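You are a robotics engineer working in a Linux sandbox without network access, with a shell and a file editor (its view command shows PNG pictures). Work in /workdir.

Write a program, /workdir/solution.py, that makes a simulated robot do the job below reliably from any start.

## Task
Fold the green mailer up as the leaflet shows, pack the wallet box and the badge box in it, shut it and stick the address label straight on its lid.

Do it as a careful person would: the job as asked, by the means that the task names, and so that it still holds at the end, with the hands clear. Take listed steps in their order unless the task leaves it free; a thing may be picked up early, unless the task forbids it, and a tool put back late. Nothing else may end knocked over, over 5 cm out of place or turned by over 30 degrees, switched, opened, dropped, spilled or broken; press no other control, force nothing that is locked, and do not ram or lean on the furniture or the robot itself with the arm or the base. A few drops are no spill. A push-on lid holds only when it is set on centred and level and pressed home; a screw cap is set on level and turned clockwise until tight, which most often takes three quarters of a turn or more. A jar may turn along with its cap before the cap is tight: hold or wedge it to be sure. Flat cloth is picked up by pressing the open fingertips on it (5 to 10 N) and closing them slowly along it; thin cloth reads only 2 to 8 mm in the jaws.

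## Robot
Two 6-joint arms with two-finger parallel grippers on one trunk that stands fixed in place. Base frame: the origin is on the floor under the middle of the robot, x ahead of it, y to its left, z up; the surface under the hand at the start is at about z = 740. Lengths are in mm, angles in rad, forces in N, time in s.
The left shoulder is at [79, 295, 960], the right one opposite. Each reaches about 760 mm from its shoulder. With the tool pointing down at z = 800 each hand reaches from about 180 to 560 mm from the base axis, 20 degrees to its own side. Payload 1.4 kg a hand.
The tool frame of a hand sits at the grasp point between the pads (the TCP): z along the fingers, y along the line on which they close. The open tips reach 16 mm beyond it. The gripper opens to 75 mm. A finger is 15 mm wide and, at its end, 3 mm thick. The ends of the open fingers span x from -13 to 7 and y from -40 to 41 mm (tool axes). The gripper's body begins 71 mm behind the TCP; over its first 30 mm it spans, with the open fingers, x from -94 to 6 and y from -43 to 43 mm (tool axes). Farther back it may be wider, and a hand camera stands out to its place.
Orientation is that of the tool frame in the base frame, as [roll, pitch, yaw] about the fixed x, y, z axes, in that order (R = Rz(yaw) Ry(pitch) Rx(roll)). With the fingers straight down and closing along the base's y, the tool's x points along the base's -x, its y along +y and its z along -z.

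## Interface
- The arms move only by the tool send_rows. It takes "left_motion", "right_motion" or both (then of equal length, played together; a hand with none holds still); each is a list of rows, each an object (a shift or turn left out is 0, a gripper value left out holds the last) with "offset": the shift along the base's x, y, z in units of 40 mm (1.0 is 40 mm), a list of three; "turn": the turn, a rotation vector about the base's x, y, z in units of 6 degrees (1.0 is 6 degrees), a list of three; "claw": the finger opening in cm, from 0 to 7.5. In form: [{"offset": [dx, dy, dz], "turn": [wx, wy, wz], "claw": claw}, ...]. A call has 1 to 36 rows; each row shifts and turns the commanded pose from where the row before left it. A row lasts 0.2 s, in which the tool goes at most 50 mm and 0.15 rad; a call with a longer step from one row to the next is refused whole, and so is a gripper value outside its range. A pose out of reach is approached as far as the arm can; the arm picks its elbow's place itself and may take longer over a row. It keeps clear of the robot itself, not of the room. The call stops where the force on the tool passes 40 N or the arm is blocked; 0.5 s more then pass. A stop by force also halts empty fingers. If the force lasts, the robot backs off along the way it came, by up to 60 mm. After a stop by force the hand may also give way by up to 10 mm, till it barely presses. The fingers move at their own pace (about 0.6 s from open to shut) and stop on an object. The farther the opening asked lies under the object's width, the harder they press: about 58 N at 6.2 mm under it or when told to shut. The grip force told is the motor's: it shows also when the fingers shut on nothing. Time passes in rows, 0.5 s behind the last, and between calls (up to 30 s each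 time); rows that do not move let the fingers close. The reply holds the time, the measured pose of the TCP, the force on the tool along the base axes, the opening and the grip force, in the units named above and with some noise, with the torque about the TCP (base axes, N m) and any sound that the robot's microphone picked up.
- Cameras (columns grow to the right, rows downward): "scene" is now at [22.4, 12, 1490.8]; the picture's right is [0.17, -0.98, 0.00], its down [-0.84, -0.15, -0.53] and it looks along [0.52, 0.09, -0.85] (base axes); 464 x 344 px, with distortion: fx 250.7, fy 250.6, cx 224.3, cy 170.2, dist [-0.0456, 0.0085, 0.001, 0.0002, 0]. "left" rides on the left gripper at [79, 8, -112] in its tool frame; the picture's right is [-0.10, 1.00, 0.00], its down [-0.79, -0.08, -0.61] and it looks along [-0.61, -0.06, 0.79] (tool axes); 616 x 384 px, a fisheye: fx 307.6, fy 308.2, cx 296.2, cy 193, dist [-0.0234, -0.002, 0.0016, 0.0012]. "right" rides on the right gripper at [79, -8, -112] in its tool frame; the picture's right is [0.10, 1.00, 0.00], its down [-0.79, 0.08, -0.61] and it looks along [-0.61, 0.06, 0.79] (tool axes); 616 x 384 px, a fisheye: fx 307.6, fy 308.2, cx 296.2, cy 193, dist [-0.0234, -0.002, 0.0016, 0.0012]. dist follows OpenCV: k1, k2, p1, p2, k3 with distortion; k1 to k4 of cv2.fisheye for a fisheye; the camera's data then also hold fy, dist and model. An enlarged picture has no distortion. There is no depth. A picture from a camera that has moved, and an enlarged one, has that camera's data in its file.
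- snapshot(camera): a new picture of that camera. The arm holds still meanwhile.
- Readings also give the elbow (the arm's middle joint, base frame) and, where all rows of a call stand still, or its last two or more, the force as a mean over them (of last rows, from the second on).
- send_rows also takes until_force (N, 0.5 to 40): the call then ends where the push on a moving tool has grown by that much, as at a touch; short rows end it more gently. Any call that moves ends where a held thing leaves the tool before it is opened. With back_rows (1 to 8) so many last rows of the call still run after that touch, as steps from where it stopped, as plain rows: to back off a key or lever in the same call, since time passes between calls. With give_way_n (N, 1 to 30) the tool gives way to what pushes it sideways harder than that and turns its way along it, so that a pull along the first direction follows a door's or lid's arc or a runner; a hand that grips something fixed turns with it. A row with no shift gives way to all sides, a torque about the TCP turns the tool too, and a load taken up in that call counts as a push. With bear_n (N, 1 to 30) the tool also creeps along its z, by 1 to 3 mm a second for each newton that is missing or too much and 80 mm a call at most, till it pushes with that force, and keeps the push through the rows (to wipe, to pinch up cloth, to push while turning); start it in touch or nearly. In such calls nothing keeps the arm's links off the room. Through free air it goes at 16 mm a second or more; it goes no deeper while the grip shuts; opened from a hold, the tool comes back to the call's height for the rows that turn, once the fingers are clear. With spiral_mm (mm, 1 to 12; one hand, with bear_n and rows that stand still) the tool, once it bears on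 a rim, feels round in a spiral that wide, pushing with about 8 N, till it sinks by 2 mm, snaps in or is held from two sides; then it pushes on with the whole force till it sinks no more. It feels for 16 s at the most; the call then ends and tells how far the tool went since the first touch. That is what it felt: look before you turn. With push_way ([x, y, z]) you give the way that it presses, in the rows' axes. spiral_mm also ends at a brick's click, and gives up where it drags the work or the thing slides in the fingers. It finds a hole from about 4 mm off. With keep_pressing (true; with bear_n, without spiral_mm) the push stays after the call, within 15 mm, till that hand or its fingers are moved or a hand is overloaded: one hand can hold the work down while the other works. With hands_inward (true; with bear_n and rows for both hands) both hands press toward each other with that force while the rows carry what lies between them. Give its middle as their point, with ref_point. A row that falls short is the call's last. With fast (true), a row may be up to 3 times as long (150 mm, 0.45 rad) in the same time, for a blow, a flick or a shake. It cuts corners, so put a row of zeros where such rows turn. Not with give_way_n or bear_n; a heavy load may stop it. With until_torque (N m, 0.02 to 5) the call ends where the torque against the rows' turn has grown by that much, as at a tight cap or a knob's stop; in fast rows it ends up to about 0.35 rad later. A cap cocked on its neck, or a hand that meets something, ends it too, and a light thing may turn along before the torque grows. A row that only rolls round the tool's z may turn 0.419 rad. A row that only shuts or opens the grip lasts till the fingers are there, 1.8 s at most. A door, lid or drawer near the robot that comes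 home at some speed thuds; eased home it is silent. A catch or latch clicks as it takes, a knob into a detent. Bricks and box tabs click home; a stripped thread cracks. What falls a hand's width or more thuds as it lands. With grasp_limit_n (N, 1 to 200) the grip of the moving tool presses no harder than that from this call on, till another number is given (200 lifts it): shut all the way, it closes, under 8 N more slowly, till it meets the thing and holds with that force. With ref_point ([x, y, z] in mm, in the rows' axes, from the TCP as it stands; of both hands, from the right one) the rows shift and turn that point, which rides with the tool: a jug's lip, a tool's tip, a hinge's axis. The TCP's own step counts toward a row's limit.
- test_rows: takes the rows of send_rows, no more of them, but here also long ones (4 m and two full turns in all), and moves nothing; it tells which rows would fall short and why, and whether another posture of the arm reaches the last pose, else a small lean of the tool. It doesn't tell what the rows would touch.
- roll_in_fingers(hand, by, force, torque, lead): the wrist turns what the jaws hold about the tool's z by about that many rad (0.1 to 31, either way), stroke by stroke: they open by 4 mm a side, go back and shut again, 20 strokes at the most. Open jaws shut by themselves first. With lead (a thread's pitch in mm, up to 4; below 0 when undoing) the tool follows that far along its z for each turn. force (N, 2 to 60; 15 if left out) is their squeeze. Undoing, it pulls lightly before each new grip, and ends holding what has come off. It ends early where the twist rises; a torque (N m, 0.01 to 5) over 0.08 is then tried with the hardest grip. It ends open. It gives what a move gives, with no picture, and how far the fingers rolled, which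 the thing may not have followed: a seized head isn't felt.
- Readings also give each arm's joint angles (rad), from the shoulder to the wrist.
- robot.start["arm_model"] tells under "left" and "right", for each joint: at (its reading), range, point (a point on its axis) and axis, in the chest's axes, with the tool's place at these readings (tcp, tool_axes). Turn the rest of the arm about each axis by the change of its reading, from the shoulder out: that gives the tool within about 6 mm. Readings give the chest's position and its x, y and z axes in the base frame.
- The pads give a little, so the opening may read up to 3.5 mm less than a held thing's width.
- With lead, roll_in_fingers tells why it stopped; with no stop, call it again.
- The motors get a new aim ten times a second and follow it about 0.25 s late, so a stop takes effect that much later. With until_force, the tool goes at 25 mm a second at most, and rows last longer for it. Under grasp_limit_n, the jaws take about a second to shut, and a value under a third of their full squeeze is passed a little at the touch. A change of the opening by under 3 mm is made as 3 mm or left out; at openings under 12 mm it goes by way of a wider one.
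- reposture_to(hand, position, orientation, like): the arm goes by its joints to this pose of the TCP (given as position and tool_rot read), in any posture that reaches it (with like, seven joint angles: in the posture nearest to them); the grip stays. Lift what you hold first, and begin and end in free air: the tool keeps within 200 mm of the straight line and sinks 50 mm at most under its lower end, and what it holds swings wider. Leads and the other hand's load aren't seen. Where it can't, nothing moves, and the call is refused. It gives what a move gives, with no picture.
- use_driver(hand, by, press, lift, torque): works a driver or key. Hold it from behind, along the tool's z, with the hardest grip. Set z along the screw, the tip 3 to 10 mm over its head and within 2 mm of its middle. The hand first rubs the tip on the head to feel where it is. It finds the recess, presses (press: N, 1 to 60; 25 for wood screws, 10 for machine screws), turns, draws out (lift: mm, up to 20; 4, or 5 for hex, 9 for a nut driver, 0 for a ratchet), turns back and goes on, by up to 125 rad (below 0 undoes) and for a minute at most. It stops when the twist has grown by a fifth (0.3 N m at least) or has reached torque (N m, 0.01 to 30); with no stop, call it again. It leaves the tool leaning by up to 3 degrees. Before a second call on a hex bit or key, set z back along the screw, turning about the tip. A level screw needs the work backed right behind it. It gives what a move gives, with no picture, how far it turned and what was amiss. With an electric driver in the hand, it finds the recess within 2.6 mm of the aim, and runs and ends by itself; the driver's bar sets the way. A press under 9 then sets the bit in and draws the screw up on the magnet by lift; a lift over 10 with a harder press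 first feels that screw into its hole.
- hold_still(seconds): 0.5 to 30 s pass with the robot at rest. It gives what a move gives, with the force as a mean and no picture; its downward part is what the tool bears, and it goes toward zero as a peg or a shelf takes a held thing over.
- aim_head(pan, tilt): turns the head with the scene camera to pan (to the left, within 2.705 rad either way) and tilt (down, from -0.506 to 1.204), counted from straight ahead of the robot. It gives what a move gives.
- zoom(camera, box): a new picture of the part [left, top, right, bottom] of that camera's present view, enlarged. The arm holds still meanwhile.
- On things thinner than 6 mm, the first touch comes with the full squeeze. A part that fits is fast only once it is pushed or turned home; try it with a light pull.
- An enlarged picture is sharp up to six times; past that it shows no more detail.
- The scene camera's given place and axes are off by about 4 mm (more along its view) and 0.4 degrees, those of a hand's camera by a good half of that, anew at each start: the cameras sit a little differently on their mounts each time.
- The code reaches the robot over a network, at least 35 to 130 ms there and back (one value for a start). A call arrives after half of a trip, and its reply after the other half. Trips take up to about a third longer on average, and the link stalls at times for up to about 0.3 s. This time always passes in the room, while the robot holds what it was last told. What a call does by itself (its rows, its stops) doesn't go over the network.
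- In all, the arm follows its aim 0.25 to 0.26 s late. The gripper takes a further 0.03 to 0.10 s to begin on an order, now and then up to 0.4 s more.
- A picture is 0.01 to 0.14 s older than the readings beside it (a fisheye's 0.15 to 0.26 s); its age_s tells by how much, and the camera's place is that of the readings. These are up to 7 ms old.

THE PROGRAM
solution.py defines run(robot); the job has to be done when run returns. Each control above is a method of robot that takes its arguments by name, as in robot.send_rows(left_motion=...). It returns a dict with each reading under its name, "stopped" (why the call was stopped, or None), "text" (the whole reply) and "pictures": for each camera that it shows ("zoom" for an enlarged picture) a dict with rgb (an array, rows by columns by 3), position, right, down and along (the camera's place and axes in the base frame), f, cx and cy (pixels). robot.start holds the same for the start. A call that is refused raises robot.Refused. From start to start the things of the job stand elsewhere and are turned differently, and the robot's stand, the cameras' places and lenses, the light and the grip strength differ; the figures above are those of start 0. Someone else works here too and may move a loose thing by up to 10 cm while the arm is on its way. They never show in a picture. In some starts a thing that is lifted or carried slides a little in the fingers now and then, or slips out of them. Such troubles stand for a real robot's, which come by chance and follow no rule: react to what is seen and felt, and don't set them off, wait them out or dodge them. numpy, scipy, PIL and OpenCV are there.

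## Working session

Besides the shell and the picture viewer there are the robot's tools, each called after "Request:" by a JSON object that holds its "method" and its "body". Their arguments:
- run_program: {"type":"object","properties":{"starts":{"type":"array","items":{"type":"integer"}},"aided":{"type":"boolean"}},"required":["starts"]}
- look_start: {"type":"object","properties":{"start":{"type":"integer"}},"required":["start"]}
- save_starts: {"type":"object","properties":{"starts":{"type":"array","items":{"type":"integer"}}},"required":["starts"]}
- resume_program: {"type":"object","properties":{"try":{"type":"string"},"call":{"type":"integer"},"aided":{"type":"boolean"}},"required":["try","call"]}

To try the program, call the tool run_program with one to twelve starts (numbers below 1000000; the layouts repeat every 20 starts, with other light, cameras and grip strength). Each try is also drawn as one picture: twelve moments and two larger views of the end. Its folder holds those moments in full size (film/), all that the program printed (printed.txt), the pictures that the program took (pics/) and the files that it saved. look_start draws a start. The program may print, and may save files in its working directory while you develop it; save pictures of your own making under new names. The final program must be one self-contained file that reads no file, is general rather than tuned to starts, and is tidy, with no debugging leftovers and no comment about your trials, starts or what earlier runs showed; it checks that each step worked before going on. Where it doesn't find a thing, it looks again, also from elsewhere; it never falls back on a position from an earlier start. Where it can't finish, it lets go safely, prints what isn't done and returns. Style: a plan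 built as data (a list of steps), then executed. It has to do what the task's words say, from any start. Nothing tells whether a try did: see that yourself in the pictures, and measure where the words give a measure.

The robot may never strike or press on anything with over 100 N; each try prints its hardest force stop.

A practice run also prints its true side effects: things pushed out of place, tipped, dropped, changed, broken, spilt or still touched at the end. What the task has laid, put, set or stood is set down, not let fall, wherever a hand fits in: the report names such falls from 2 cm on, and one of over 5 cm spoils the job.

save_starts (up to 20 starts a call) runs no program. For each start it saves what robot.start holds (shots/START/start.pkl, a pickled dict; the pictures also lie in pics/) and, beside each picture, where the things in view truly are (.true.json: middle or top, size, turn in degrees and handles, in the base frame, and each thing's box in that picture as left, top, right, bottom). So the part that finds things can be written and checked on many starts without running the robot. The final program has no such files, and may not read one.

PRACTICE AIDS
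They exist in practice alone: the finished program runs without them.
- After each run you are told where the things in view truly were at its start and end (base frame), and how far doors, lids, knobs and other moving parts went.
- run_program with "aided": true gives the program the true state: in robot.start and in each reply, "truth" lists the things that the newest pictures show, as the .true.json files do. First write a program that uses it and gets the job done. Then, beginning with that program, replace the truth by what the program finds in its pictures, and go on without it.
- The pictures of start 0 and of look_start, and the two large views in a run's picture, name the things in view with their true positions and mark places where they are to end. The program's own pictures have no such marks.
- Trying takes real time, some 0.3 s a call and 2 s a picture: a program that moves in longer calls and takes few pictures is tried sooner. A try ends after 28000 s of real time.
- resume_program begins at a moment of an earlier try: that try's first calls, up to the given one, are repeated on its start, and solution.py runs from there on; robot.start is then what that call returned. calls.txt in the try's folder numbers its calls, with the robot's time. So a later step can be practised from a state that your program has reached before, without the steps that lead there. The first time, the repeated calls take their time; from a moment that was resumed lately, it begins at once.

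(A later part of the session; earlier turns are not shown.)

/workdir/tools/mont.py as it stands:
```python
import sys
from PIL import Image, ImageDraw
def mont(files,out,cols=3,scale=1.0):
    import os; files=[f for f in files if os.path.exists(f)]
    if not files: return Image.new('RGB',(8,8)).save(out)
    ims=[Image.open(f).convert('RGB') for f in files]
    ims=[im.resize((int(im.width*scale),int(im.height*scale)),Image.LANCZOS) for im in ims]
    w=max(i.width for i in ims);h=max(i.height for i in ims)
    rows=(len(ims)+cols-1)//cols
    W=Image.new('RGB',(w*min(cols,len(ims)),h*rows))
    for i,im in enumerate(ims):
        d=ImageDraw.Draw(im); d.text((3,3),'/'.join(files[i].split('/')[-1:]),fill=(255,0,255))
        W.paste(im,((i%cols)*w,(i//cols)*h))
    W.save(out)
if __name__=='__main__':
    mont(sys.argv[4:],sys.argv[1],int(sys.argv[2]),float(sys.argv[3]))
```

```bash
cd /workdir; sed -n '/press the lid home/,$p' runs/116_start705/log.txt | cut -c1-220; cat runs/117_start705/log.txt | cut -c1-200
```

```text
== 566 press the lid home t2007 cpu14
  need press the lid home 1.0
568 press l 1,-22,57 m-1,1,7 f0,0,-19 w0 ROW=89
570 press l 1,-22,100 m-1,1,4 f0,0,3 w0 
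SEEN F=90 [399. 103.] -84 [403.0, 101.0, 741.0] -84.0 fit 24,24
LID F=95(88) [399. 103.] -84 [403.0, 101.0, 741.0] -84.0 fit 18,17
== 576 lay the label on the lid t2055 cpu27
  need take the label to the lid 1.03
  need hold the label down 1.35
579 settl r 488,-156,69 m0,0,3 f0,0,0 w42 
580 settl r 486,-157,70 m2,1,2 f1,0,1 w42 
581 take_ r 469,-156,66 m-5,5,9 f0,0,1 w20 RIW=84
582 take_ r 443,-149,143 m3,2,2 f1,0,2 w0 RLW=94
586 aim_l r 37,-31,112 m3,-3,-3 f0,0,0 w0 BW=91
587 settl r 40,-35,109 m0,1,1 f0,0,0 w0 
588 settl r 41,-33,109 m-1,-1,1 f0,0,0 w0 
589 settl r 40,-30,109 m0,-3,1 f1,0,0 w0 
  AIM 590 left fit 0.021 share -0.6 seen [51.2  1.  61. ] -40.8 true [ 440.9 -119.7   75. ] 5.0 0 0 M [403.0, 101.0, 741.0] -84.0 [401.3 103.1] -83.5
PRINT Trying to lay the label on the lid: the label isn't between the fingers.
592 clear r 77,-37,128 m1,-4,3 f2,0,1 w22 RFE=89
SEEN  [399. 103.] -84 [403.0, 101.0, 741.0] -84.0 fit 21,24
AT address label [ 330. -348.] -79 [0. 2.] 0.2 0
  IN address label [ 440.9 -119.7   75. ] 5.0 0 [814.0, 816.0]
== 597 lay the label on the lid t0 cpu32
  need take the label to the lid 1.07
  need hold the label down 1.35
600 take_ r 469,-153,66 m-5,3,9 f0,0,3 w22 LOW=89
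601 take_ r 441,-146,141 m4,0,4 f2,0,3 w0 RLW=94
605 aim_l r 35,-32,112 m5,-2,-2 f0,0,0 w0 BW=91
606 settl r 39,-35,107 m1,1,2 f1,0,0 w0 
607 settl r 41,-34,107 m-1,0,2 f1,0,0 w0 
608 settl r 41,-31,110 m-1,-2,0 f1,0,1 w0 
  AIM 609 left fit 0.02 share -0.62 seen [51.2  0.7 61. ] -40.8 true [ 441.2 -116.8   75. ] 7.0 0 0 M [403.0, 101.0, 741.0] -84.0 [401.2 102.8] -83.5
PRINT Trying to lay the label on the lid: the label isn't between the fingers.
611 clear r 80,-38,131 m-1,-3,0 f2,-1,1 w22 RFE=89
SEEN  [399. 103.] -84 [403.0, 101.0, 741.0] -84.0 fit 20,25
AT address label [ 333. -349.] -77 [0. 1.] 0.3 0
  IN address label [ 441.2 -116.8   75. ] 7.0 0 [814.0, 816.0]
== 616 lay the label on the lid t0 cpu37
  need take the label to the lid 1.07
  need hold the label down 1.35
619 settl r 488,-150,69 m1,-1,2 f0,0,0 w42 LOW=89
620 settl r 488,-152,70 m1,1,2 f1,0,1 w42 
621 take_ r 471,-153,67 m-5,5,8 f0,0,2 w19 RIW=84
622 take_ r 444,-146,142 m2,1,3 f2,0,2 w0 RLW=94
626 aim_l r 36,-31,112 m4,-3,-2 f0,0,0 w0 BW=91
627 settl r 39,-34,108 m1,0,2 f1,0,0 w0 
628 settl r 40,-34,108 m0,0,2 f2,0,1 w0 
629 settl r 41,-34,107 m-1,0,3 f2,0,1 w0 
  AIM 630 left fit 0.024 share 0.73 seen [10.4 -5.9 61. ] 3.7 true [18.5 -6.  86. ] 10.0 35 0 M [403.0, 101.0, 741.0] -84.0 [401.4 102. ] -83.2
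631 aim_l r 48,-28,73 m-3,-1,-1 f1,0,1 w0 LFE=89 RFE=89
632 settl r 47,-27,72 m-1,-2,0 f0,0,0 w0 
633 settl r 45,-31,69 m1,2,3 f1,0,0 w0 
634 settl r 45,-28,71 m0,-1,1 f1,0,1 w0 L=89 TF=90
  AIM 635 left fit 0.022 share 0.84 seen [20.3  6.2 61. ] 0.1 true [21.7  5.8 68. ] 0.0 1 0 M [403.0, 101.0, 741.0] -84.0 [401.4 103.1] -84.5
636 aim_l r 48,-27,73 m0,-4,-1 f1,-1,0 w0 L=87 TF=92
637 settl r 47,-28,73 m1,-3,-1 f1,-1,0 w0 
638 settl r 46,-29,73 m1,-2,-1 f2,0,1 w0 
639 settl r 47,-29,73 m1,-1,-1 f2,0,1 w0 
  AIM 640 left fit 0.021 share 0.84 seen [20.5  6.7 61. ] 0.1 true [22.9  6.3 70. ] 0.0 2 0 M [401.0, 102.0, 741.0] -83.0 [399.4 102.7] -82.5
641 aim_l r 47,-33,73 m1,0,-1 f2,-1,0 w0 M=[394,101,741]-81
  AIM 642 left fit 0.019 share 0.85 seen [20.6  6.7 61. ] -0.5 true [22.1  5.6 70. ] 0.0 2 0 M [394.0, 101.0, 741.0] -81.0 [392.3 102.9] -80.7
644 lay_l r 47,-28,73 m1,0,-6 f0,0,0 w0 LOW=89
644 lay_l l 18,21,81 m2,-4,-1 f0,0,-1 w30 
645 bear l 16,19,63 m4,-2,-1 f1,0,-8 w30 L=88 TF=90
646 lay_l r 75,-39,91 m-1,2,5 f3,-1,1 w8 L=91 TF=88
SEEN  [390. 103.] -81 [393.0, 101.0, 741.0] -81.0 fit 24,22,21,19,28
  IN address label [23.3  6.4 61. ] 0.0 2 [799.0, 802.0]
== 651 smooth the label down t0 cpu47
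  DRAG to [470.  70.] -100
  need slide the mailer 1.29
  need slide the mailer 1.02
653 bear l -57,-27,58 m-3,2,3 f0,0,-6 w0 M=[393,101,741]-81
655 bear r 61,-26,57 m-1,1,5 f-1,1,-7 w0 ROW=89
656 pull l -9,83,58 m-10,-14,3 f0,1,-4 w0 M=[487,63,741]-103
656 pull r 102,37,57 m-8,-7,5 f1,1,-5 w0 
657 follo l -9,83,58 m-10,-14,3 f0,1,-4 w0 
657 follo r 102,37,57 m-8,-7,5 f1,1,-5 w0 
658 follo l -10,83,58 m-10,-13,3 f-1,0,-4 w0 
658 follo r 101,37,57 m-7,-7,5 f0,1,-5 w0 
659 follo l -10,82,58 m-9,-13,3 f-2,-1,-4 w0 
659 follo r 101,36,58 m-7,-7,4 f-1,0,-4 w0 
660 follo l -10,82,58 m-9,-13,3 f-2,-1,-4 w0 
660 follo r 99,36,58 m-5,-6,4 f-1,0,-4 w0 
662 let_g r 102,38,74 m-3,-2,9 f2,-1,4 w0 
SEEN  [483.  65.] -103 [487.0, 63.0, 741.0] -103.0 fit 26
  need smooth the label 0.87
667 bear l -55,-1,59 m0,1,2 f1,0,-10 w50 BW=91 FW=89 LFE=89
   ! 672 ['right hand out of reach, approached as far as the arm can: row 35 (row 35: the arm would meet the other arm; short by 6.0 mm and 0.017 rad)']
   ! 674 ['right hand out of reach, approached as far as the arm can: row 11 (row 11: the arm would meet the other arm; short by 5.0 mm and 0.017 rad)']
682 smoot r 11,-39,63 m-1,-2,9 f0,-1,2 w0 M=[487,62,741]-103 RFE=89
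   ! 683 ['right hand out of reach, approached as far as the arm can: row 3 (row 3: the arm would meet the other arm; short by 16.0 mm and 0.0 rad)']
   ! 684 ['right hand out of reach, approached as far as the arm can: row 1 (row 1: the arm would meet the other arm; short by 17.0 mm and 0.0 rad)']
   ! 685 ['right hand out of reach, approached as far as the arm can: row 2 (row 2: the arm would meet the other arm; short by 16.0 mm and 0.052 rad)']
   ! 686 ['right hand out of reach, approached as far as the arm can: row 1 (row 1: the arm would meet the other arm; short by 48.0 mm and 0.14 rad)']
686 trave r 64,-69,127 m42,7,20 f0,-2,2 w0 BW=91
687 clear l -57,-2,103 m2,1,1 f0,0,1 w72 M=[495,57,741]-104
689 clear r 64,-91,153 m1,-3,11 f0,-3,4 w22 RIW=84 RLW=94 ROW=89
SEEN  [492.  60.] -103 [495.0, 57.0, 741.0] -104.0 fit 27
LID  [492.  60.] -103 [495.0, 57.0, 741.0] -104.0 fit 20,20
  IN address label [23.3  5.8 61. ] 0.0 3 [799.0, 802.0]
PRINT DONE
VARIANT p,r,t
== 537 press the lid home t1918 cpu0
  need press the lid home 1.0
539 press l -2,-20,62 m2,-1,2 f1,0,-21 w1 BW=91 FW=91 L=86 LIW=87 LLW=95 LOW=89 LWT=92 M=[402,101,741]-84 RFE=89 RIW=84 RLW=94 RWT=94 TF=42 t0
541 press l 1,-19,100 m-1,-3,3 f0,0,3 w1 FW=90 L=61 ROW=89 TF=50
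SEEN L=90(54) F=90(50) [398. 104.] -84 [402.0, 101.0, 741.0] -84.0 fit 30,30
LID L=55 F=48 [398. 104.] -84 [402.0, 101.0, 741.0] -84.0 fit 22,22
== 547 fold the flap again t1968 cpu14
  need lower the lid 0.9
549 bear l -84,-1,59 m1,1,2 f1,1,-17 w50 BW=90 L=53 LOW=90
551 settl r 24,-65,144 m-1,3,6 f1,-1,1 w75 
552 settl r 20,-60,152 m3,-2,-1 f3,-2,3 w75 
553 astri r 18,-44,110 m5,-1,-9 f0,0,0 w75 L=57 TF=61
554 follo r 19,-44,108 m4,-3,-9 f0,0,0 w75 L=58 TF=62
555 follo r 23,-49,98 m1,2,2 f0,0,0 w75 L=53 ROW=89 TF=64
556 follo r 25,-44,97 m-2,4,4 f0,0,0 w63 L=55
557 follo r 24,-41,99 m-1,2,1 f0,0,0 w63 L=53 TF=66
   ! 558 ['stopped in row 3 (right hand): the held thing left the tool; the commanded pose is now the measured one']
559 move l -83,-1,59 m0,1,2 f0,1,-16 w50 L=40 LOW=89 M=[402,101,742]-84 TF=89
559 move r 22,-23,111 m1,-10,-13 f-4,2,-4 w55 
559 follo r 22,-23,111 m1,-10,-13 f-4,2,-4 w55 
560 follo r 22,-24,109 m1,-8,-12 f-3,1,-5 w56 L=42 M=[402,101,741]-84 TF=87
561 follo r 22,-20,112 m1,-12,-15 f-2,-1,-5 w54 L=37 M=[402,102,741]-84 TF=93
562 follo r 26,-21,98 m-3,-3,-4 f-4,3,-7 w58 L=44 TF=79
563 follo r 26,-18,100 m-3,-6,-6 f-4,2,-6 w57 L=41 TF=82
564 follo r 25,-19,100 m-2,-4,-6 f-4,2,-6 w57 
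565 follo r 25,4,119 m-2,-12,-14 f-3,0,-6 w54 BW=88 L=22 TF=89
566 follo r 25,4,119 m-2,-12,-14 f-2,0,-6 w54 
567 follo r 25,4,119 m-2,-12,-14 f-3,0,-6 w54 
568 follo r 25,19,128 m-2,-14,-10 f0,-2,-4 w54 L=8
569 follo r 25,20,129 m-2,-14,-11 f-1,-2,-4 w54 L=7
570 follo r 25,20,129 m-2,-14,-11 f-1,-2,-4 w54 
571 follo r 25,33,134 m-2,-13,-7 f0,-3,-3 w54 BW=89 L=-4
572 follo r 25,33,135 m-2,-13,-8 f0,-3,-3 w54 
573 follo r 25,33,135 m-2,-13,-7 f0,-3,-3 w54 
575 refol r 27,-10,177 m-3,-1,10 f1,0,2 w75 BW=90 L=19 TF=62
577 clear l -99,-4,98 m4,3,5 f-1,0,2 w50 RFE=89
SEEN L=24(20) F=48(63) [400. 105.] -84 [402.0, 102.0, 741.0] -84.0 fit 26,13
LID F=60 [400. 105.] -84 [402.0, 102.0, 741.0] -84.0 fit 24,26
== 585 tuck the flap in t2068 cpu28
  need lower the lid 0.9
587 bear l -86,-4,59 m3,4,2 f2,1,-18 w50 ROW=89
589 settl r 22,20,198 m1,-1,-2 f-1,0,-1 w49 LOW=90
590 astri r 24,-1,139 m-1,1,8 f0,0,0 w49 L=32 TF=63
591 follo r 24,-35,108 m-1,4,11 f1,0,0 w49 BW=91 L=52 TF=70
592 follo r 23,-34,110 m0,3,9 f1,0,2 w49 L=50 TF=73
593 follo r 20,-32,116 m4,1,2 f1,0,1 w49 L=46 TF=74
594 follo r 19,-23,120 m5,-4,-6 f-1,1,-1 w49 TF=79
595 follo r 19,-23,119 m4,-4,-5 f0,1,-2 w49 TF=80
596 follo r 22,-27,113 m1,0,0 f0,1,-2 w49 L=47 TF=81
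597 follo r 25,-24,107 m-2,3,2 f0,2,-3 w46 BW=90 TF=92
598 follo r 25,-18,104 m-2,2,2 f-1,3,-3 w41 L=49 TF=107
599 follo r 26,-15,99 m-2,2,6 f0,2,-1 w35 BW=89 L=51 TF=122
600 follo r 26,-14,99 m-3,2,6 f0,3,-1 w35 
601 follo r 26,-14,99 m-2,2,6 f-1,3,-1 w35 
602 follo r 22,-6,107 m2,-3,-2 f-1,2,-1 w30 L=43 TF=134
603 follo r 22,-9,99 m1,-7,-5 f0,2,-1 w30 L=49 TF=137
604 follo r 21,-10,99 m2,-6,-5 f1,1,-1 w30 TF=136
605 follo r 21,-12,97 m2,-4,-4 f2,-1,0 w30 BW=90 L=50
606 follo r 21,-18,90 m2,0,-2 f-1,1,-4 w30 BW=91 L=57 TF=134
607 follo r 21,-22,82 m2,1,0 f-1,2,-4 w30 L=65 TF=132
608 tuck_ r 32,-54,57 m-8,2,11 f-1,-1,-11 w75 FW=89 L=91 TF=88
610 clear r 67,-56,77 m-2,1,10 f2,-1,2 w75 
612 clear l -96,-4,103 m-1,0,0 f0,0,0 w50 LOW=89 M=[402,101,741]-84
SEEN L=80(91) F=95(88) [399. 104.] -84 [402.0, 101.0, 741.0] -84.0 fit 23,39
LID L=90 [399. 104.] -84 [402.0, 101.0, 741.0] -84.0 fit 16,16
== 618 press the lid home t2163 cpu41
  need press the lid home 1.0
620 press l 1,-23,56 m-1,2,7 f0,0,-19 w0 
622 press l 2,-25,100 m-2,3,3 f0,0,2 w0 M=[402,102,741]-84
SEEN F=90 [399. 104.] -84 [402.0, 102.0, 741.0] -84.0 fit 24,24
LID F=95(88) [399. 104.] -84 [402.0, 102.0, 741.0] -84.0 fit 20,20
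PRINT STOPPED STOP
```

```bash
cd /workdir; cat dev/g_label.py; ls runs/116_start705 runs/116_start705/pics | head -120
```

```text
# ---------------------------------------------------------------- the label

LOW = 11.0


def hovering(pitch):
    """The height of the jaws at which the hanging label just clears the lid."""
    return 82 * np.sin(np.radians(pitch)) + 10


class Pinch:
    """The jaws on the label's free end, in its frame, with the fingers turned from its length by a slant.

    From the side they take just its corner, as the widening fingers would else run into the feeder."""

    def __init__(self, slant, face):
        self.slant, self.along = slant, turn(UP, slant) @ (0, 1, 0)
        self.sideways = abs(slant) > 50
        self.point = np.array((20 * np.sign(slant), -33.5, 0) if self.sideways else (14 * np.sin(np.radians(slant)), -28.5, 0))
        self.grip = hand(self.point, self.along, face * np.cross(self.along, UP))

    def tool(self, pitch, height=0.0, back=0.0, width=0.0):
        """The pose with the fingers pitched down and the lower fingertip at a height over the pinch."""
        tipped = about(self.point, np.cross(UP, self.along), pitch)
        return pose(height * UP - back * self.along + width / 2 * tipped[:3, 2]) @ tipped @ self.grip

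    def outline(self, slope, height):
        """The label's edge as it slopes down from the jaws at a height: along the fingers, and flat where it has come down."""
        points, slope = np.array([(x, y, 0) for x in (-30, 30) for y in np.linspace(-42.5, 42.5, 5)]), np.radians(slope)
        aloft = np.minimum((points - self.point) @ self.along, height / np.sin(slope))
        return points + np.outer(aloft * (np.cos(slope) - 1), self.along) + np.outer(height - aloft * np.sin(slope), UP)

    def twist(self, pitch):
        """Held at a slant, the label rests on one long edge. How far (rad) it turns clockwise as it is pressed flat."""
        return np.radians(pitch) ** 2 * np.sin(np.radians(2 * self.slant)) / 4 * (abs(self.slant) > 20)

    def picking(self, pitch):
        under = (10 if self.sideways else 14) * np.tan(np.radians(pitch)) + (5 if self.sideways else 6)
        width = max((under + 10) / np.cos(np.radians(pitch)), 26)
        steps = [(-under, 40, width), (-under, 0, width), (-2, 0, width), (0, 0, 0), (15, -4, 0), (35, -9, 0), (70, -19, 0)]
        return np.array([self.tool(pitch, *step) for step in steps]), [step[2] for step in steps]

    def laying(self, pitch):
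        steps = [(hovering(pitch) + 25, 0), (hovering(pitch), 0), (LOW, 0), (6, 0), (9, 0), (9, 24), (35, 28)]
        return np.array([self.tool(pitch, *step) for step in steps])


def best_pitch(hands, frame, paths, widths, touched=()):
    """The merit and the ease of the best of some paths of the right hand, which get steeper, and its index."""
    scores = hands.rate("right", frame @ np.array(paths), widths, touched=touched)
    merits = np.minimum(scores, 0.8) - 0.06 * np.arange(len(paths))
    return merits.max(), scores[merits.argmax()], merits.argmax()


def plan_label(hands):
    """The best pinch for both taking the label and laying it, with the ease and the hand's pitch for each.

    The hand should come to the lid from the right: from the left, its arm would hide the label."""
    options, picks, lays = [], (20, 30, 40, 50), (20, 28, 36)
    pinches = [Pinch(slant, face) for slant in range(-75, 76, 15) for face in (1, -1)]
    for pinch in [hands.pinch] if hands.pinch else pinches:
        paths, widths = zip(*map(pinch.picking, picks))
        picking = best_pitch(hands, hands.label, paths, np.max(widths, 0), ("feeder", "label"))
        if picking[1] > -0.3:
            laying = best_pitch(hands, hands.mailer.place @ ON_LID, list(map(pinch.laying, lays)), 0, ("lid", "flap", "front wall"))
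            sight = max(wrap(yaw_of(hands.mailer.place) + 90 + pinch.slant) + 45, 8) / 75
            merit = min(picking[0], laying[0], sight) + 0.3 * (picking[0] + laying[0]) - abs(pinch.slant) / 400 - 0.15 * pinch.sideways
            options.append((merit, min(picking[1], laying[1], sight), pinch, picks[picking[2]], lays[laying[2]]))
    return max(options, key=lambda option: option[0], default=(0, -1, None, 0, 0))[1:]


def take_label(hands, pinch, pitch):
    """Pinch the label's free end and peel it off the feeder. If the arm hides it there, look again without the arm."""
    rig, label, (path, widths) = hands.rig, hands.label, pinch.picking(pitch)
    behind, under, touch, shut, *peel = label @ path
    hands.travel("right", behind, widths[0])
    place = close_look(hands, rig.scene, block("label", label, LABEL), "white")
    if place is None or np.linalg.norm(gap(place, label)) > 8:
        hands.draw_back("right")
        find_label(hands)
        if np.linalg.norm(gap(hands.label, label)) > 5:
            raise Trouble("the label isn't where it was")
        hands.travel("right", behind, widths[0])
    rig.settle("right", 2, 2)
    rig.move({"right": [under, touch, Mark(shut, 0, rows=8, gradual=True), Mark(shut, rows=3)]}, step=6, grasp_limit_n=25)
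    hands.pinch = pinch
    hands.things.pop("label", None)
    rig.move({"right": peel}, step=5)


def aim_label(hands, pinch, pitch):
    """Lower the label till it nearly lies on the lid, and put it straight there. Gives the frame for the hand's poses."""
    rig, aim, edge = hands.rig, hands.mailer.place @ ON_LID, rim(block("label", pose(), LABEL).corners()[:4, :2])[0]
    view = watch(hands, carry(aim, edge), aim @ pinch.tool(pitch, LOW))
    for count, (height, slope, twist) in enumerate([(hovering(pitch), pitch + 5, -0.6)] + [(LOW, 0.8 * pitch, 1)] * 4):
        rig.move({"right": [aim @ pinch.tool(pitch, height)]}, step=6)
        rig.settle("right")
        close = rig.zoom(view, block("mailer", hands.mailer.place, (170, 110, WALL + 20)).corners())
        misfit, mailer = Fit(close, hands.mailer, (), PANELS).best([(0, 0, 0)])
        shift = np.linalg.norm(gap(mailer.place, hands.mailer.place))
        if misfit > 0.12 or shift > 20:
            raise Trouble("the mailer isn't where it was")
        meant = mailer.place @ ON_LID @ pose((0, 3, 0), spin(UP, twist * pinch.twist(pitch)))
        seen, share = match(close, Tints(without_arms(hands, close)).votes("white"), pinch.outline(slope, height), meant)
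        if share < -0.15:
            hands.pinch = None
            raise Trouble("the label isn't between the fingers")
        hands.mailer, off = mailer, gap(seen, meant) * (1, 1, 0, 0, 0, 1) * (share > 0.2)
        sticks = count > 1 and shift > 4
        if sticks or (count and np.linalg.norm(off[:3]) < 4 and abs(off[5]) < 0.025):
            break
        aim = nudged(seen, off) @ inv(seen) @ aim
    return aim


def lay_label(hands):
    """Lay the label on the lid, and let it go once the other hand holds it down."""
    rig, place = hands.rig, hands.mailer.place
    score, pinch, pick, lay = plan_label(hands)
    hands.need(score, "take the label to the lid")
    above, *_ = path = place @ ON_LID @ pinch.laying(lay)
    hold, room = hands.find_hold("left", [ON_LID[:2, 3] + (0, 17)], [], filling(hands.arms["right"], path[-4:]) + (0, 0, 0, 6), 30)
    hands.need(room, "hold the label down")
    if hands.pinch is None:
        take_label(hands, pinch, pick)
    hands.travel("right", above)
    down, opened, away, off = aim_label(hands, pinch, lay) @ pinch.laying(lay)[-4:]
    holding_down = hands.mailer.place @ inv(place) @ hold.tool
    hands.travel("left", raised(holding_down, 35), hold.claw)
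    rig.move({"right": [down], "left": [raised(holding_down, 18)]}, step=4)
    hands.pinch = None
    try:
        hands.bear("left", holding_down, 8)
    finally:
        rig.move({"right": [Mark(down, 8, rows=3), opened, away, off]}, step=4, slips=1)
    hands.let_go("left")


def smooth_label(hands):
    """Dab the label down all over, from its middle outward, while the other hand keeps the mailer still."""
    spots = sorted(((x, y) for x in range(-24, 25, 12) for y in np.linspace(-37, 37, 7)), key=np.linalg.norm)
    places = carry(hands.label, np.c_[spots, np.zeros(len(spots))])
    hold, room = hands.find_hold("left", [(-55, 0)], [], np.c_[places + 10 * UP, np.full(len(spots), 8)], 50)
    rots = ROTATIONS[ROTATIONS[:, 2, 2] < -0.75]
    scores = hands.rate("right", np.stack([hand_on(rots, place) for place in places[-4:]], 1), 0,
                        other=filling(hands.arms["left"], hold.tool, 50))
    best = (np.minimum(scores, 0.8) - rots[:, 2, 2]).argmax()
    hands.need(min(room, scores[best]), "smooth the label")
    tools = [hand_on(rots[best], place) for place in places]
    hands.press("left", hold, 10)
    hands.travel("right", raised(tools[0], 20))
    hands.rig.move({"right": [mark for tool in tools for mark in (
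        raised(tool, 8), Mark(tool, force=-1.5 * UP, rows=4), Mark(tool, force=-7 * UP, rows=2), Mark(tool, force=-7 * UP),
        Mark(raised(tool, 8), rows=2))]}, step=20)
runs/116_start705:
537.pkl
562SEEN.png
562SEEN.view
566.pkl
566LID.png
566LID.view
572SEEN.png
572SEEN.view
576.pkl
576LID.png
576LID.view
590aim.png
590aim.view
594SEEN.png
594SEEN.view
597.pkl
609aim.png
609aim.view
613SEEN.png
613SEEN.view
616.pkl
630aim.png
630aim.view
635aim.png
635aim.view
640aim.png
640aim.view
642aim.png
642aim.view
650SEEN.png
650SEEN.view
651.pkl
665SEEN.png
665SEEN.view
692SEEN.png
692SEEN.view
697LID.png
697LID.view
697x.pkl
calls.txt
film
film.png
log.txt
pics
printed.txt
solution.py

runs/116_start705/pics:
626_zoom.json
626_zoom.png
628_left.json
628_left.png
629_zoom.json
629_zoom.png
637_zoom.json
637_zoom.png
639_left.json
639_left.png
640_zoom.json
640_zoom.png
643_zoom.json
643_zoom.png
650_left.json
650_left.png
655_zoom.json
655_zoom.png
659_zoom.json
659_zoom.png
660_zoom.json
660_zoom.png
661_scene.json
661_scene.png
662_zoom.json
662_zoom.png
664_zoom.json
664_zoom.png
669_left.json
669_left.png
674_zoom.json
674_zoom.png
678_zoom.json
678_zoom.png
679_zoom.json
679_zoom.png
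680_scene.json
680_scene.png
681_zoom.json
681_zoom.png
683_zoom.json
683_zoom.png
690_left.json
690_left.png
695_zoom.json
695_zoom.png
700_zoom.json
700_zoom.png
705_zoom.json
705_zoom.png
707_zoom.json
707_zoom.png
715_zoom.json
715_zoom.png
716_zoom.json
716_zoom.png
731_zoom.json
731_zoom.png
759_zoom.json
759_zoom.png
760_zoom.json
760_zoom.png
762_left.json
762_left.png
763_zoom.json
763_zoom.png
```

```bash
cd /workdir; grep -n "zoom" runs/116_start705/calls.txt | tail -32 | cut -c1-160; sed -n 577,584p runs/116_start705/calls.txt | cut -c1-300; python3 tools/mont.py /tmp/m.png 3 0.8 runs/116_start705/pics/{660,662,664,674,678,679,681,683}_zoom.png runs/116_start705/590aim.png
```

```text
463:463 1641.2 s zoom
483:483 1706.1 s zoom
503:503 1772.7 s zoom
516:516 1820.7 s zoom
519:519 1828.6 s zoom
533:533 1895.2 s zoom
536:536 1903.5 s zoom
562:562 1984.5 s zoom
565:565 1993.0 s zoom
572:572 2032.7 s zoom
575:575 2040.8 s zoom
578:578 2058.5 s zoom
590:590 2086.6 s zoom
594:594 2102.1 s zoom
595:595 2103.8 s zoom
597:597 2104.3 s zoom
599:599 2108.2 s zoom
609:609 2135.1 s zoom
613:613 2150.6 s zoom
614:614 2152.4 s zoom
616:616 2153.0 s zoom
618:618 2156.9 s zoom
630:630 2185.4 s zoom
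635:635 2191.5 s zoom
640:640 2196.3 s zoom
642:642 2199.0 s zoom
650:650 2229.6 s zoom
651:651 2231.2 s zoom
665:665 2267.9 s zoom
692:692 2398.8 s zoom
693:693 2400.9 s zoom
696:696 2406.9 s zoom
577 2058.4 s send_rows
578 2058.5 s zoom
579 2059.4 s send_rows
580 2060.2 s send_rows
581 2065.1 s send_rows
582 2069.1 s send_rows
583 2077.1 s send_rows
584 2082.3 s send_rows
```

View /tmp/m.png

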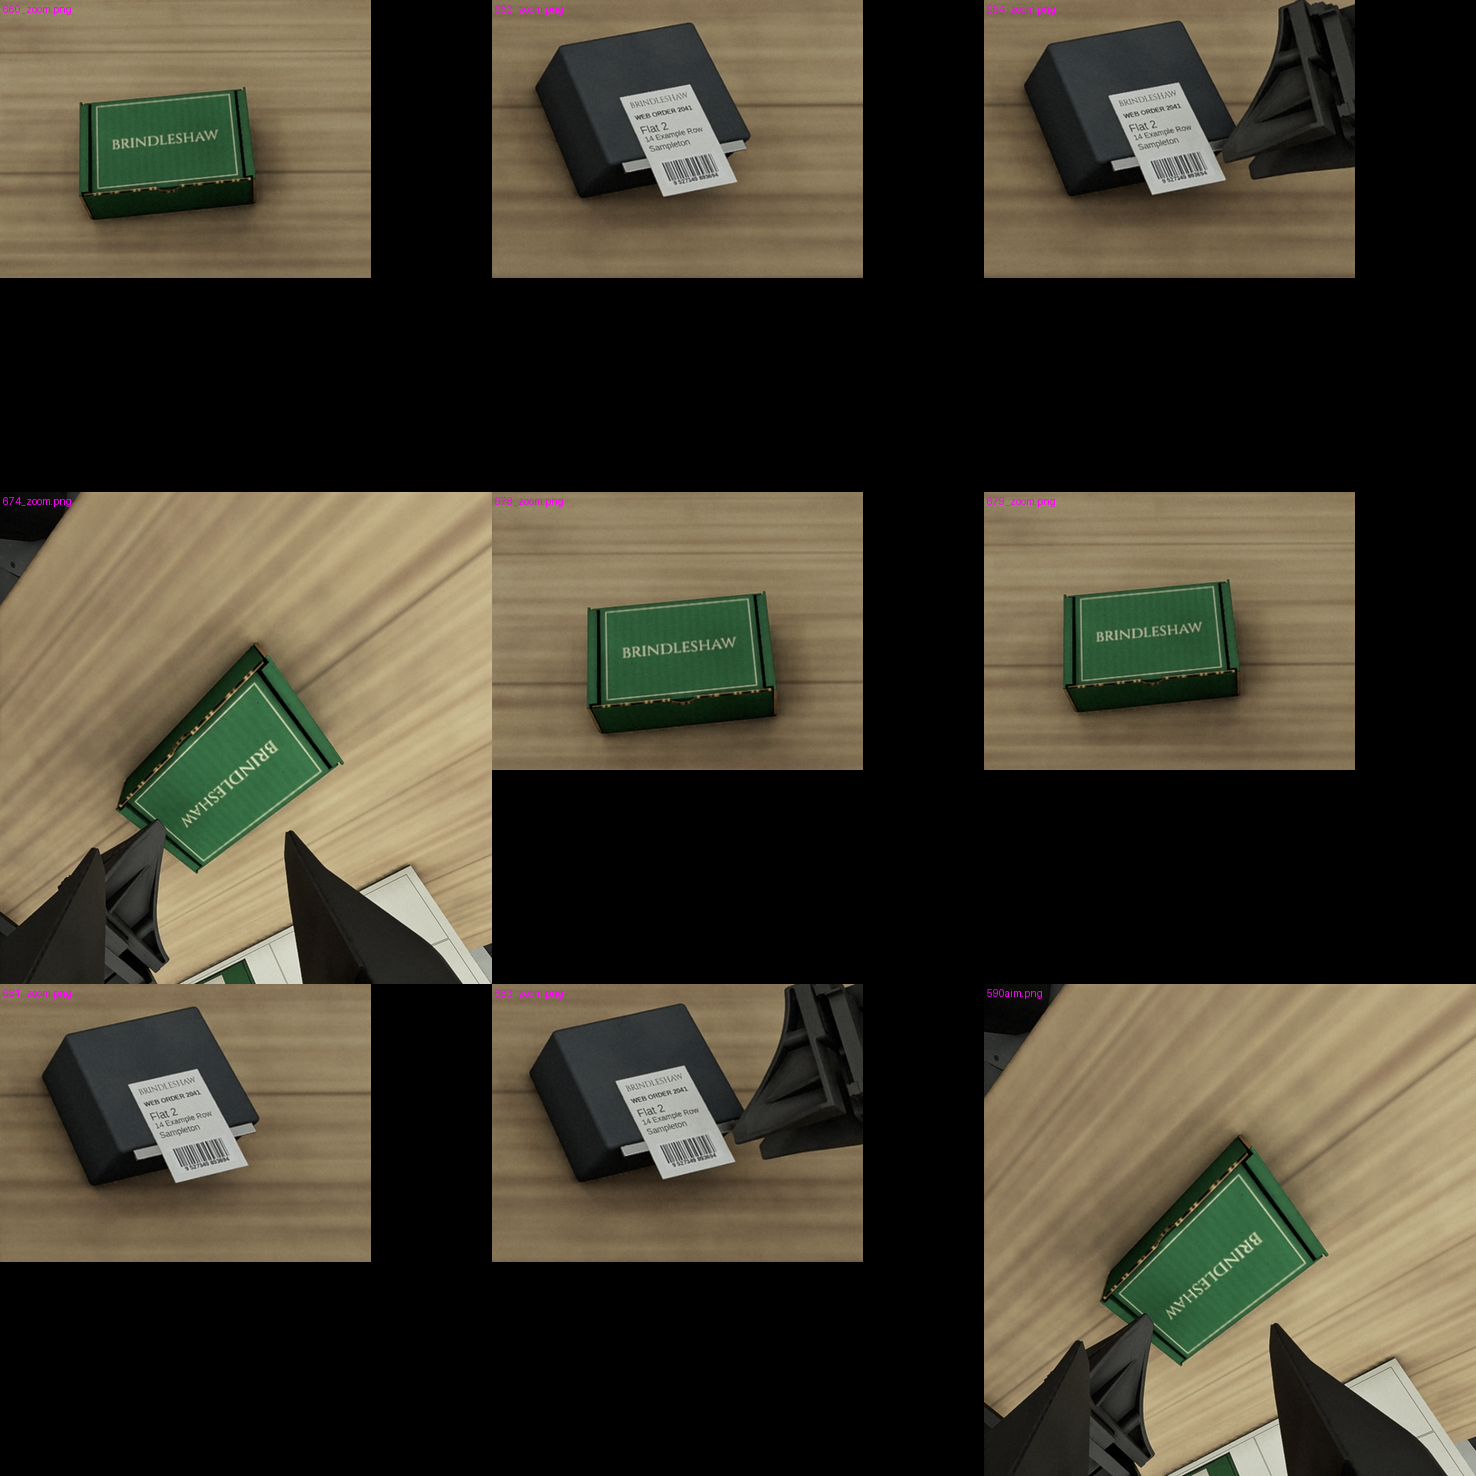

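```bash
cd /workdir; cat dev/c_things.py; sed -n 1,140p dev/d_hands.py
```

```text
# ---------------------------------------------------------------- seeing the other things

GOODS = {"wallet box": (85, 52, 18), "badge box": (80, 45, 17)}
COLOURS = {"wallet box": "dark", "badge box": "yellow"}
LABEL, FEEDER = (60, 85, 0), (120, 118, 75)
ON_LID = pose((20, 0, WALL))
CELL = 4.0
XS, YS = np.arange(-100, 1100, CELL), np.arange(-850, 950, CELL)


def laid_out(view, image, z=TABLE):
    """An image of a view's size laid out on a level plane; rows follow YS and columns XS."""
    x, y = np.meshgrid(XS, YS)
    return np.nan_to_num(sample(image.astype(np.float32), view.project(np.stack([x, y, 0 * x + z], -1))))


def hide(view, points, radii=None):
    """Note that balls, or else the hull of the points, cover part of a view."""
    at = view.project(points).clip(-5000, 5000).astype(np.int32)
    if radii is None:
        cv2.fillConvexPoly(view.hidden, cv2.convexHull(at), 1)
        return
    depths = carry(inv(view.pose), points)[:, 2]
    for place, depth, radius in zip(at.tolist(), depths, radii):
        if depth > radius:
            cv2.circle(view.hidden, place, int(view.focal[0] * radius / depth + 1), 1, -1)


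def spot(layers, yaws, z=TABLE):
    """Slide and turn outlines over laid-out votes. Gives the best pose and its score, which is 1 at most."""
    half = int(max(np.linalg.norm(outline, axis=1).max() for _, outline in layers) / CELL) + 5
    best = (-1.0, None)
    for yaw in yaws:
        total = 0
        for votes, outline in layers:
            shape = np.zeros((2 * half + 1,) * 2, np.uint8)
            cv2.fillPoly(shape, [np.round(outline @ flat(0, 0, yaw)[:2, :2].T / CELL + half).astype(np.int32)], 1)
            stamp = shape - 0.7 * (cv2.dilate(shape, np.ones((7, 7))) - shape)
            total = total + cv2.matchTemplate(votes, stamp.astype(np.float32), cv2.TM_CCORR) / (shape + stamp * (stamp < 0) * -1).sum()
        _, score, _, (col, row) = cv2.minMaxLoc(total / len(layers))
        if score > best[0]:
            best = (score, flat(XS[col + half], YS[row + half], yaw, z))
    return best[::-1]


def match(view, votes, corners, guess):
    """Slide and turn a convex thing till it covers the most votes. Gives its pose and the mean vote on it."""
    def covered(place):
        shape = np.zeros(votes.shape, np.uint8)
        at = view.project(carry(place, corners)).clip(-2000, 2000)
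        cv2.fillConvexPoly(shape, cv2.convexHull(np.round(at * 16).astype(np.int32)), 255, cv2.LINE_AA, 4)
        return (votes * shape).sum(), shape.sum() + 1

    moves = np.array([(x, y, 0, 0, 0, yaw / 45) for x in (0, -1, 1) for y in (0, -1, 1) for yaw in (0, -1, 1)])
    for step in (8, 8, 4, 4, 2, 2, 1, 1, 0.5, 0.5, 0.25):
        guess = max((nudged(guess, move * step) for move in moves), key=lambda place: covered(place)[0])
    return guess, np.divide(*covered(guess))


def table_edges(view):
    """The x of the table's near edge and the y of its left one."""
    tints = Tints(view)
    top = laid_out(view, (tints.wood + tints.green + tints.yellow - 0.5) * tints.known)
    near = XS[top[np.abs(YS - 100) < 350][:, XS < 450].sum(0)[::-1].cumsum()[::-1].argmax()]
    return near, YS[YS > 0][top[YS > 0][:, np.abs(XS - near - 200) < 180].sum(1).cumsum().argmax()]


def spot_leaflet(view, blank):
    """The pose of the white leaflet that stands behind the flat blank, 60 mm behind its foot."""
    tints, within = Tints(view), (np.abs(XS - blank[0, 3] - 470) < 220) * (np.abs(YS - 50) < 550)[:, None]
    paper = np.minimum(4 * tints.white + tints.green, 1)
    votes = laid_out(view, (paper - 3 * (1 - paper) * tints.wood) * tints.known) * within
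    return spot([(votes, block("leaflet", pose(), (420, 120, 0)).outline)], range(-102, -77, 3))


def spot_label(view, within):
    tints, top = Tints(view), TABLE + FEEDER[2]
    white, dark = (laid_out(view, (2 * tint - 1) * tints.known, top) * within for tint in (tints.white, tints.dark))
    around = np.array([(-60, -19), (-32, -19), (-32, 44), (32, 44), (32, -19), (60, -19), (60, 99), (-60, 99)])
    return spot([(white, block("label", pose(), LABEL).outline), (dark, around)], range(-180, 180, 5), top)


def spot_box(view, name, within):
    size = GOODS[name]
    votes = laid_out(view, Tints(view).votes(COLOURS[name]), TABLE + size[2] / 2) * within
    return spot([(votes, block(name, pose(), size).outline)], range(0, 180, 6))


# ---------------------------------------------------------------- the hands at work

ROTATIONS = all_rotations()
OTHER = {"left": "right", "right": "left"}
ENOUGH = 0.05


class Stage(NamedTuple):
    """A moment of a push: where the fingertips are, the way they push, and the mailer's shape then."""
    tip: np.ndarray
    way: np.ndarray
    mailer: Mailer
    touched: tuple = ()
    fit: object = None


class Hands:
    """Finds poses and ways for the hands that keep clear of what is on the table."""

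    def __init__(self, rig, mailer=None):
        self.rig, self.arms, self.mailer, self.things = rig, rig.arms, mailer, {}
        self.floor, self.room, self.latched = CARD, AMPLE, set()
        self.near = self.left = self.label = self.pinch = None

    def need(self, room, what):
        self.room = min(self.room, room)
        if room < ENOUGH:
            raise Trouble(f"there is no room to {what}")

    def solids(self, mailer=None):
        mailer, things = mailer or self.mailer, list(self.things.values())
        if mailer is None:
            return things
        return mailer.solids() + [block("base", mailer.place @ pose((0, 12, 0)), (85, 52, self.floor))] * (self.floor > CARD) + things

    def filled(self, side):
        arm = self.arms[side]
        return filling(arm, arm.aim, arm.width)

    def home(self, side):
        return hand((265, 455 * self.arms[side].sign, 960))

    def travel(self, side, goal, claw=0.0):
        """Through free air to a pose, by way of poses above the start and the goal if need be."""
        arm = self.arms[side]
        stops = [arm.aim, goal, self.home(side)]
        for end in (arm.aim, goal):
            stops += [raised(end, h) for h in (40, 90, 160)] + [end @ pose((0, 0, -d)) for d in (40, 90)]
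            stops += [pose(d) @ end for d in ((0, 80 * arm.sign, 30), (-60, 0, 50), (0, 130 * arm.sign, 120))]
        stops += [hand((x, y * arm.sign, z), (lean, -lean * arm.sign, -1), (-1, arm.sign, 0))
                  for x, y, z, lean in ((300, 220, 920, 0.2), (330, 120, 1000, 0.6), (430, 280, 920, 0.5))]
        q, room = arm.solve(np.array(stops))
        q = q[(room > 0.08) | (np.arange(len(q)) < 2)]
        solids, other = self.solids(), self.filled(OTHER[side])

        def toll(first, second, count):
            tools = arm.forward(np.linspace(q[first], q[second], count, axis=1))[0]
            scores = np.minimum(*[ease(arm, tools, width, solids, other=other) for width in (claw, arm.width)])
            if side == "right" and self.pinch:
                label = carry(tools, inv(self.pinch.grip)[:3, 3])
                scores = np.min([scores] + [(solid.distance(label) - 45) / 15 for solid in (TOP, *ROBOT, *solids)], 0)
            scores = scores.clip(-2)
            lengths = np.linalg.norm(np.diff(carry(tools, TIP), axis=1), axis=-1).sum(1)
            lengths += 60 * np.abs(q[first] - q[second]).max(1)
            narrows = (scores[:, [0, -1]].min(1) - scores.min(1)) * (scores.min(1) < 1.3)
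            return 40 + lengths * (1 + 30 * np.exp(-4 * scores).mean(1)) + 1500 * narrows

        costs, checked = np.zeros((len(q), len(q))), set()
        costs[np.triu_indices(len(q), 1)] = toll(*np.triu_indices(len(q), 1), 7)
        while True:
            before, route = dijkstra(costs, directed=False, indices=1, return_predecessors=True)[1], [0]
            while route[-1] != 1:
                route.append(before[route[-1]])
            fresh = {tuple(sorted(leg)) for leg in zip(route, route[1:])} - checked
            if not fresh:
                break
            checked |= fresh
            first, second = np.array(list(fresh)).T
            costs[first, second] = toll(first, second, 50)
        marks = []
        for a, b in zip(q[route], q[route[1:]]):
            count = int(np.abs(b - a).max() / 0.085) + 2
            marks += [Mark(tool) for tool in arm.forward(np.linspace(a, b, count)[1:])[0]]
            marks.append(marks[-1])
        marks[len(marks) // 3] = marks[len(marks) // 3]._replace(claw=claw)
        arm.load = np.zeros(6)
        self.rig.move({side: marks}, step=45)
        arm.learn_friction()

    def draw_back(self, *sides):
        for side in sides or SIDES:
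            if np.linalg.norm(gap(self.arms[side].aim, self.home(side))[:3]) > 30:
                self.travel(side, self.home(side))

    def clear(self, upset=False):
        """Let go of the mailer and take both hands out of the way. After an upset, any hand may still hold it."""
        for side in sorted(SIDES, key=lambda side: np.linalg.norm(self.arms[side].wanted)) * 3:
            arm = self.arms[side]
            try:
                if arm.tip()[2] < TABLE + 190 and (upset or np.linalg.norm(arm.wanted) > 0.5):
                    keeps = not upset or arm.width > 60 or (side == "right" and self.pinch)
                    loose = Mark(arm.tool(), None if keeps else min(arm.width + 22, 75), rows=3)
                    self.rig.move({side: [loose, arm.tool() @ pose((0, 0, -45))]}, step=12)
                self.draw_back(side)
            except Trouble:
                upset = True
        for side in SIDES:
            if self.arms[side].adrift:
                self.rig.anchor(side)

    def rate(self, side, paths, widths, shapes=None, touched=(), other=None):
        """The least ease along each of several paths (paths by moments)."""
        q, room = self.arms[side].solve(paths)
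        scores = np.minimum(np.minimum(room.min(1) / 0.2, (1.2 - np.abs(np.diff(q, axis=1)).max((1, 2))) / 0.3), AMPLE)
        for i, width in enumerate(np.broadcast_to(widths, paths.shape[1])):
            left = scores > -0.3
            scores[left] = np.minimum(scores[left], ease(
                self.arms[side], paths[left, i], width, self.solids(shapes and shapes[i]), touched, True, other))
        return scores

    def lay_out(self, side, stages, other=None):
        """Poses in which the shut fingertips go through the stages, and the least ease among them."""
        tools, scores = [], []
        for stage in stages:
            reach = np.abs(stage.way @ ROTATIONS[:, :, :2]) @ (5.5, 2.5)
            tools.append(holding(ROTATIONS, TIP, stage.tip - reach[:, None] * stage.way))
            fits = np.minimum(stage.fit(ROTATIONS), AMPLE) if stage.fit else np.full(len(ROTATIONS), AMPLE)
            fits[fits > -0.5] = np.minimum(fits[fits > -0.5], ease(
                self.arms[side], tools[-1][fits > -0.5], 0, self.solids(stage.mailer), stage.touched, True, other))
            scores.append(fits)
        chain, least = thread(np.array(scores), ROTATIONS)
        return np.array(tools)[np.arange(len(chain)), chain], least

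    def find_hold(self, side, spots, shapes, other, width=0):
        """The best pose in which to press on one of some spots of the blank, and its ease.

        With a width, the two fingertips press side by side, so that the blank can't turn about them."""
        rots = ROTATIONS[ROTATIONS[:, 2, 2] < -0.45]
```

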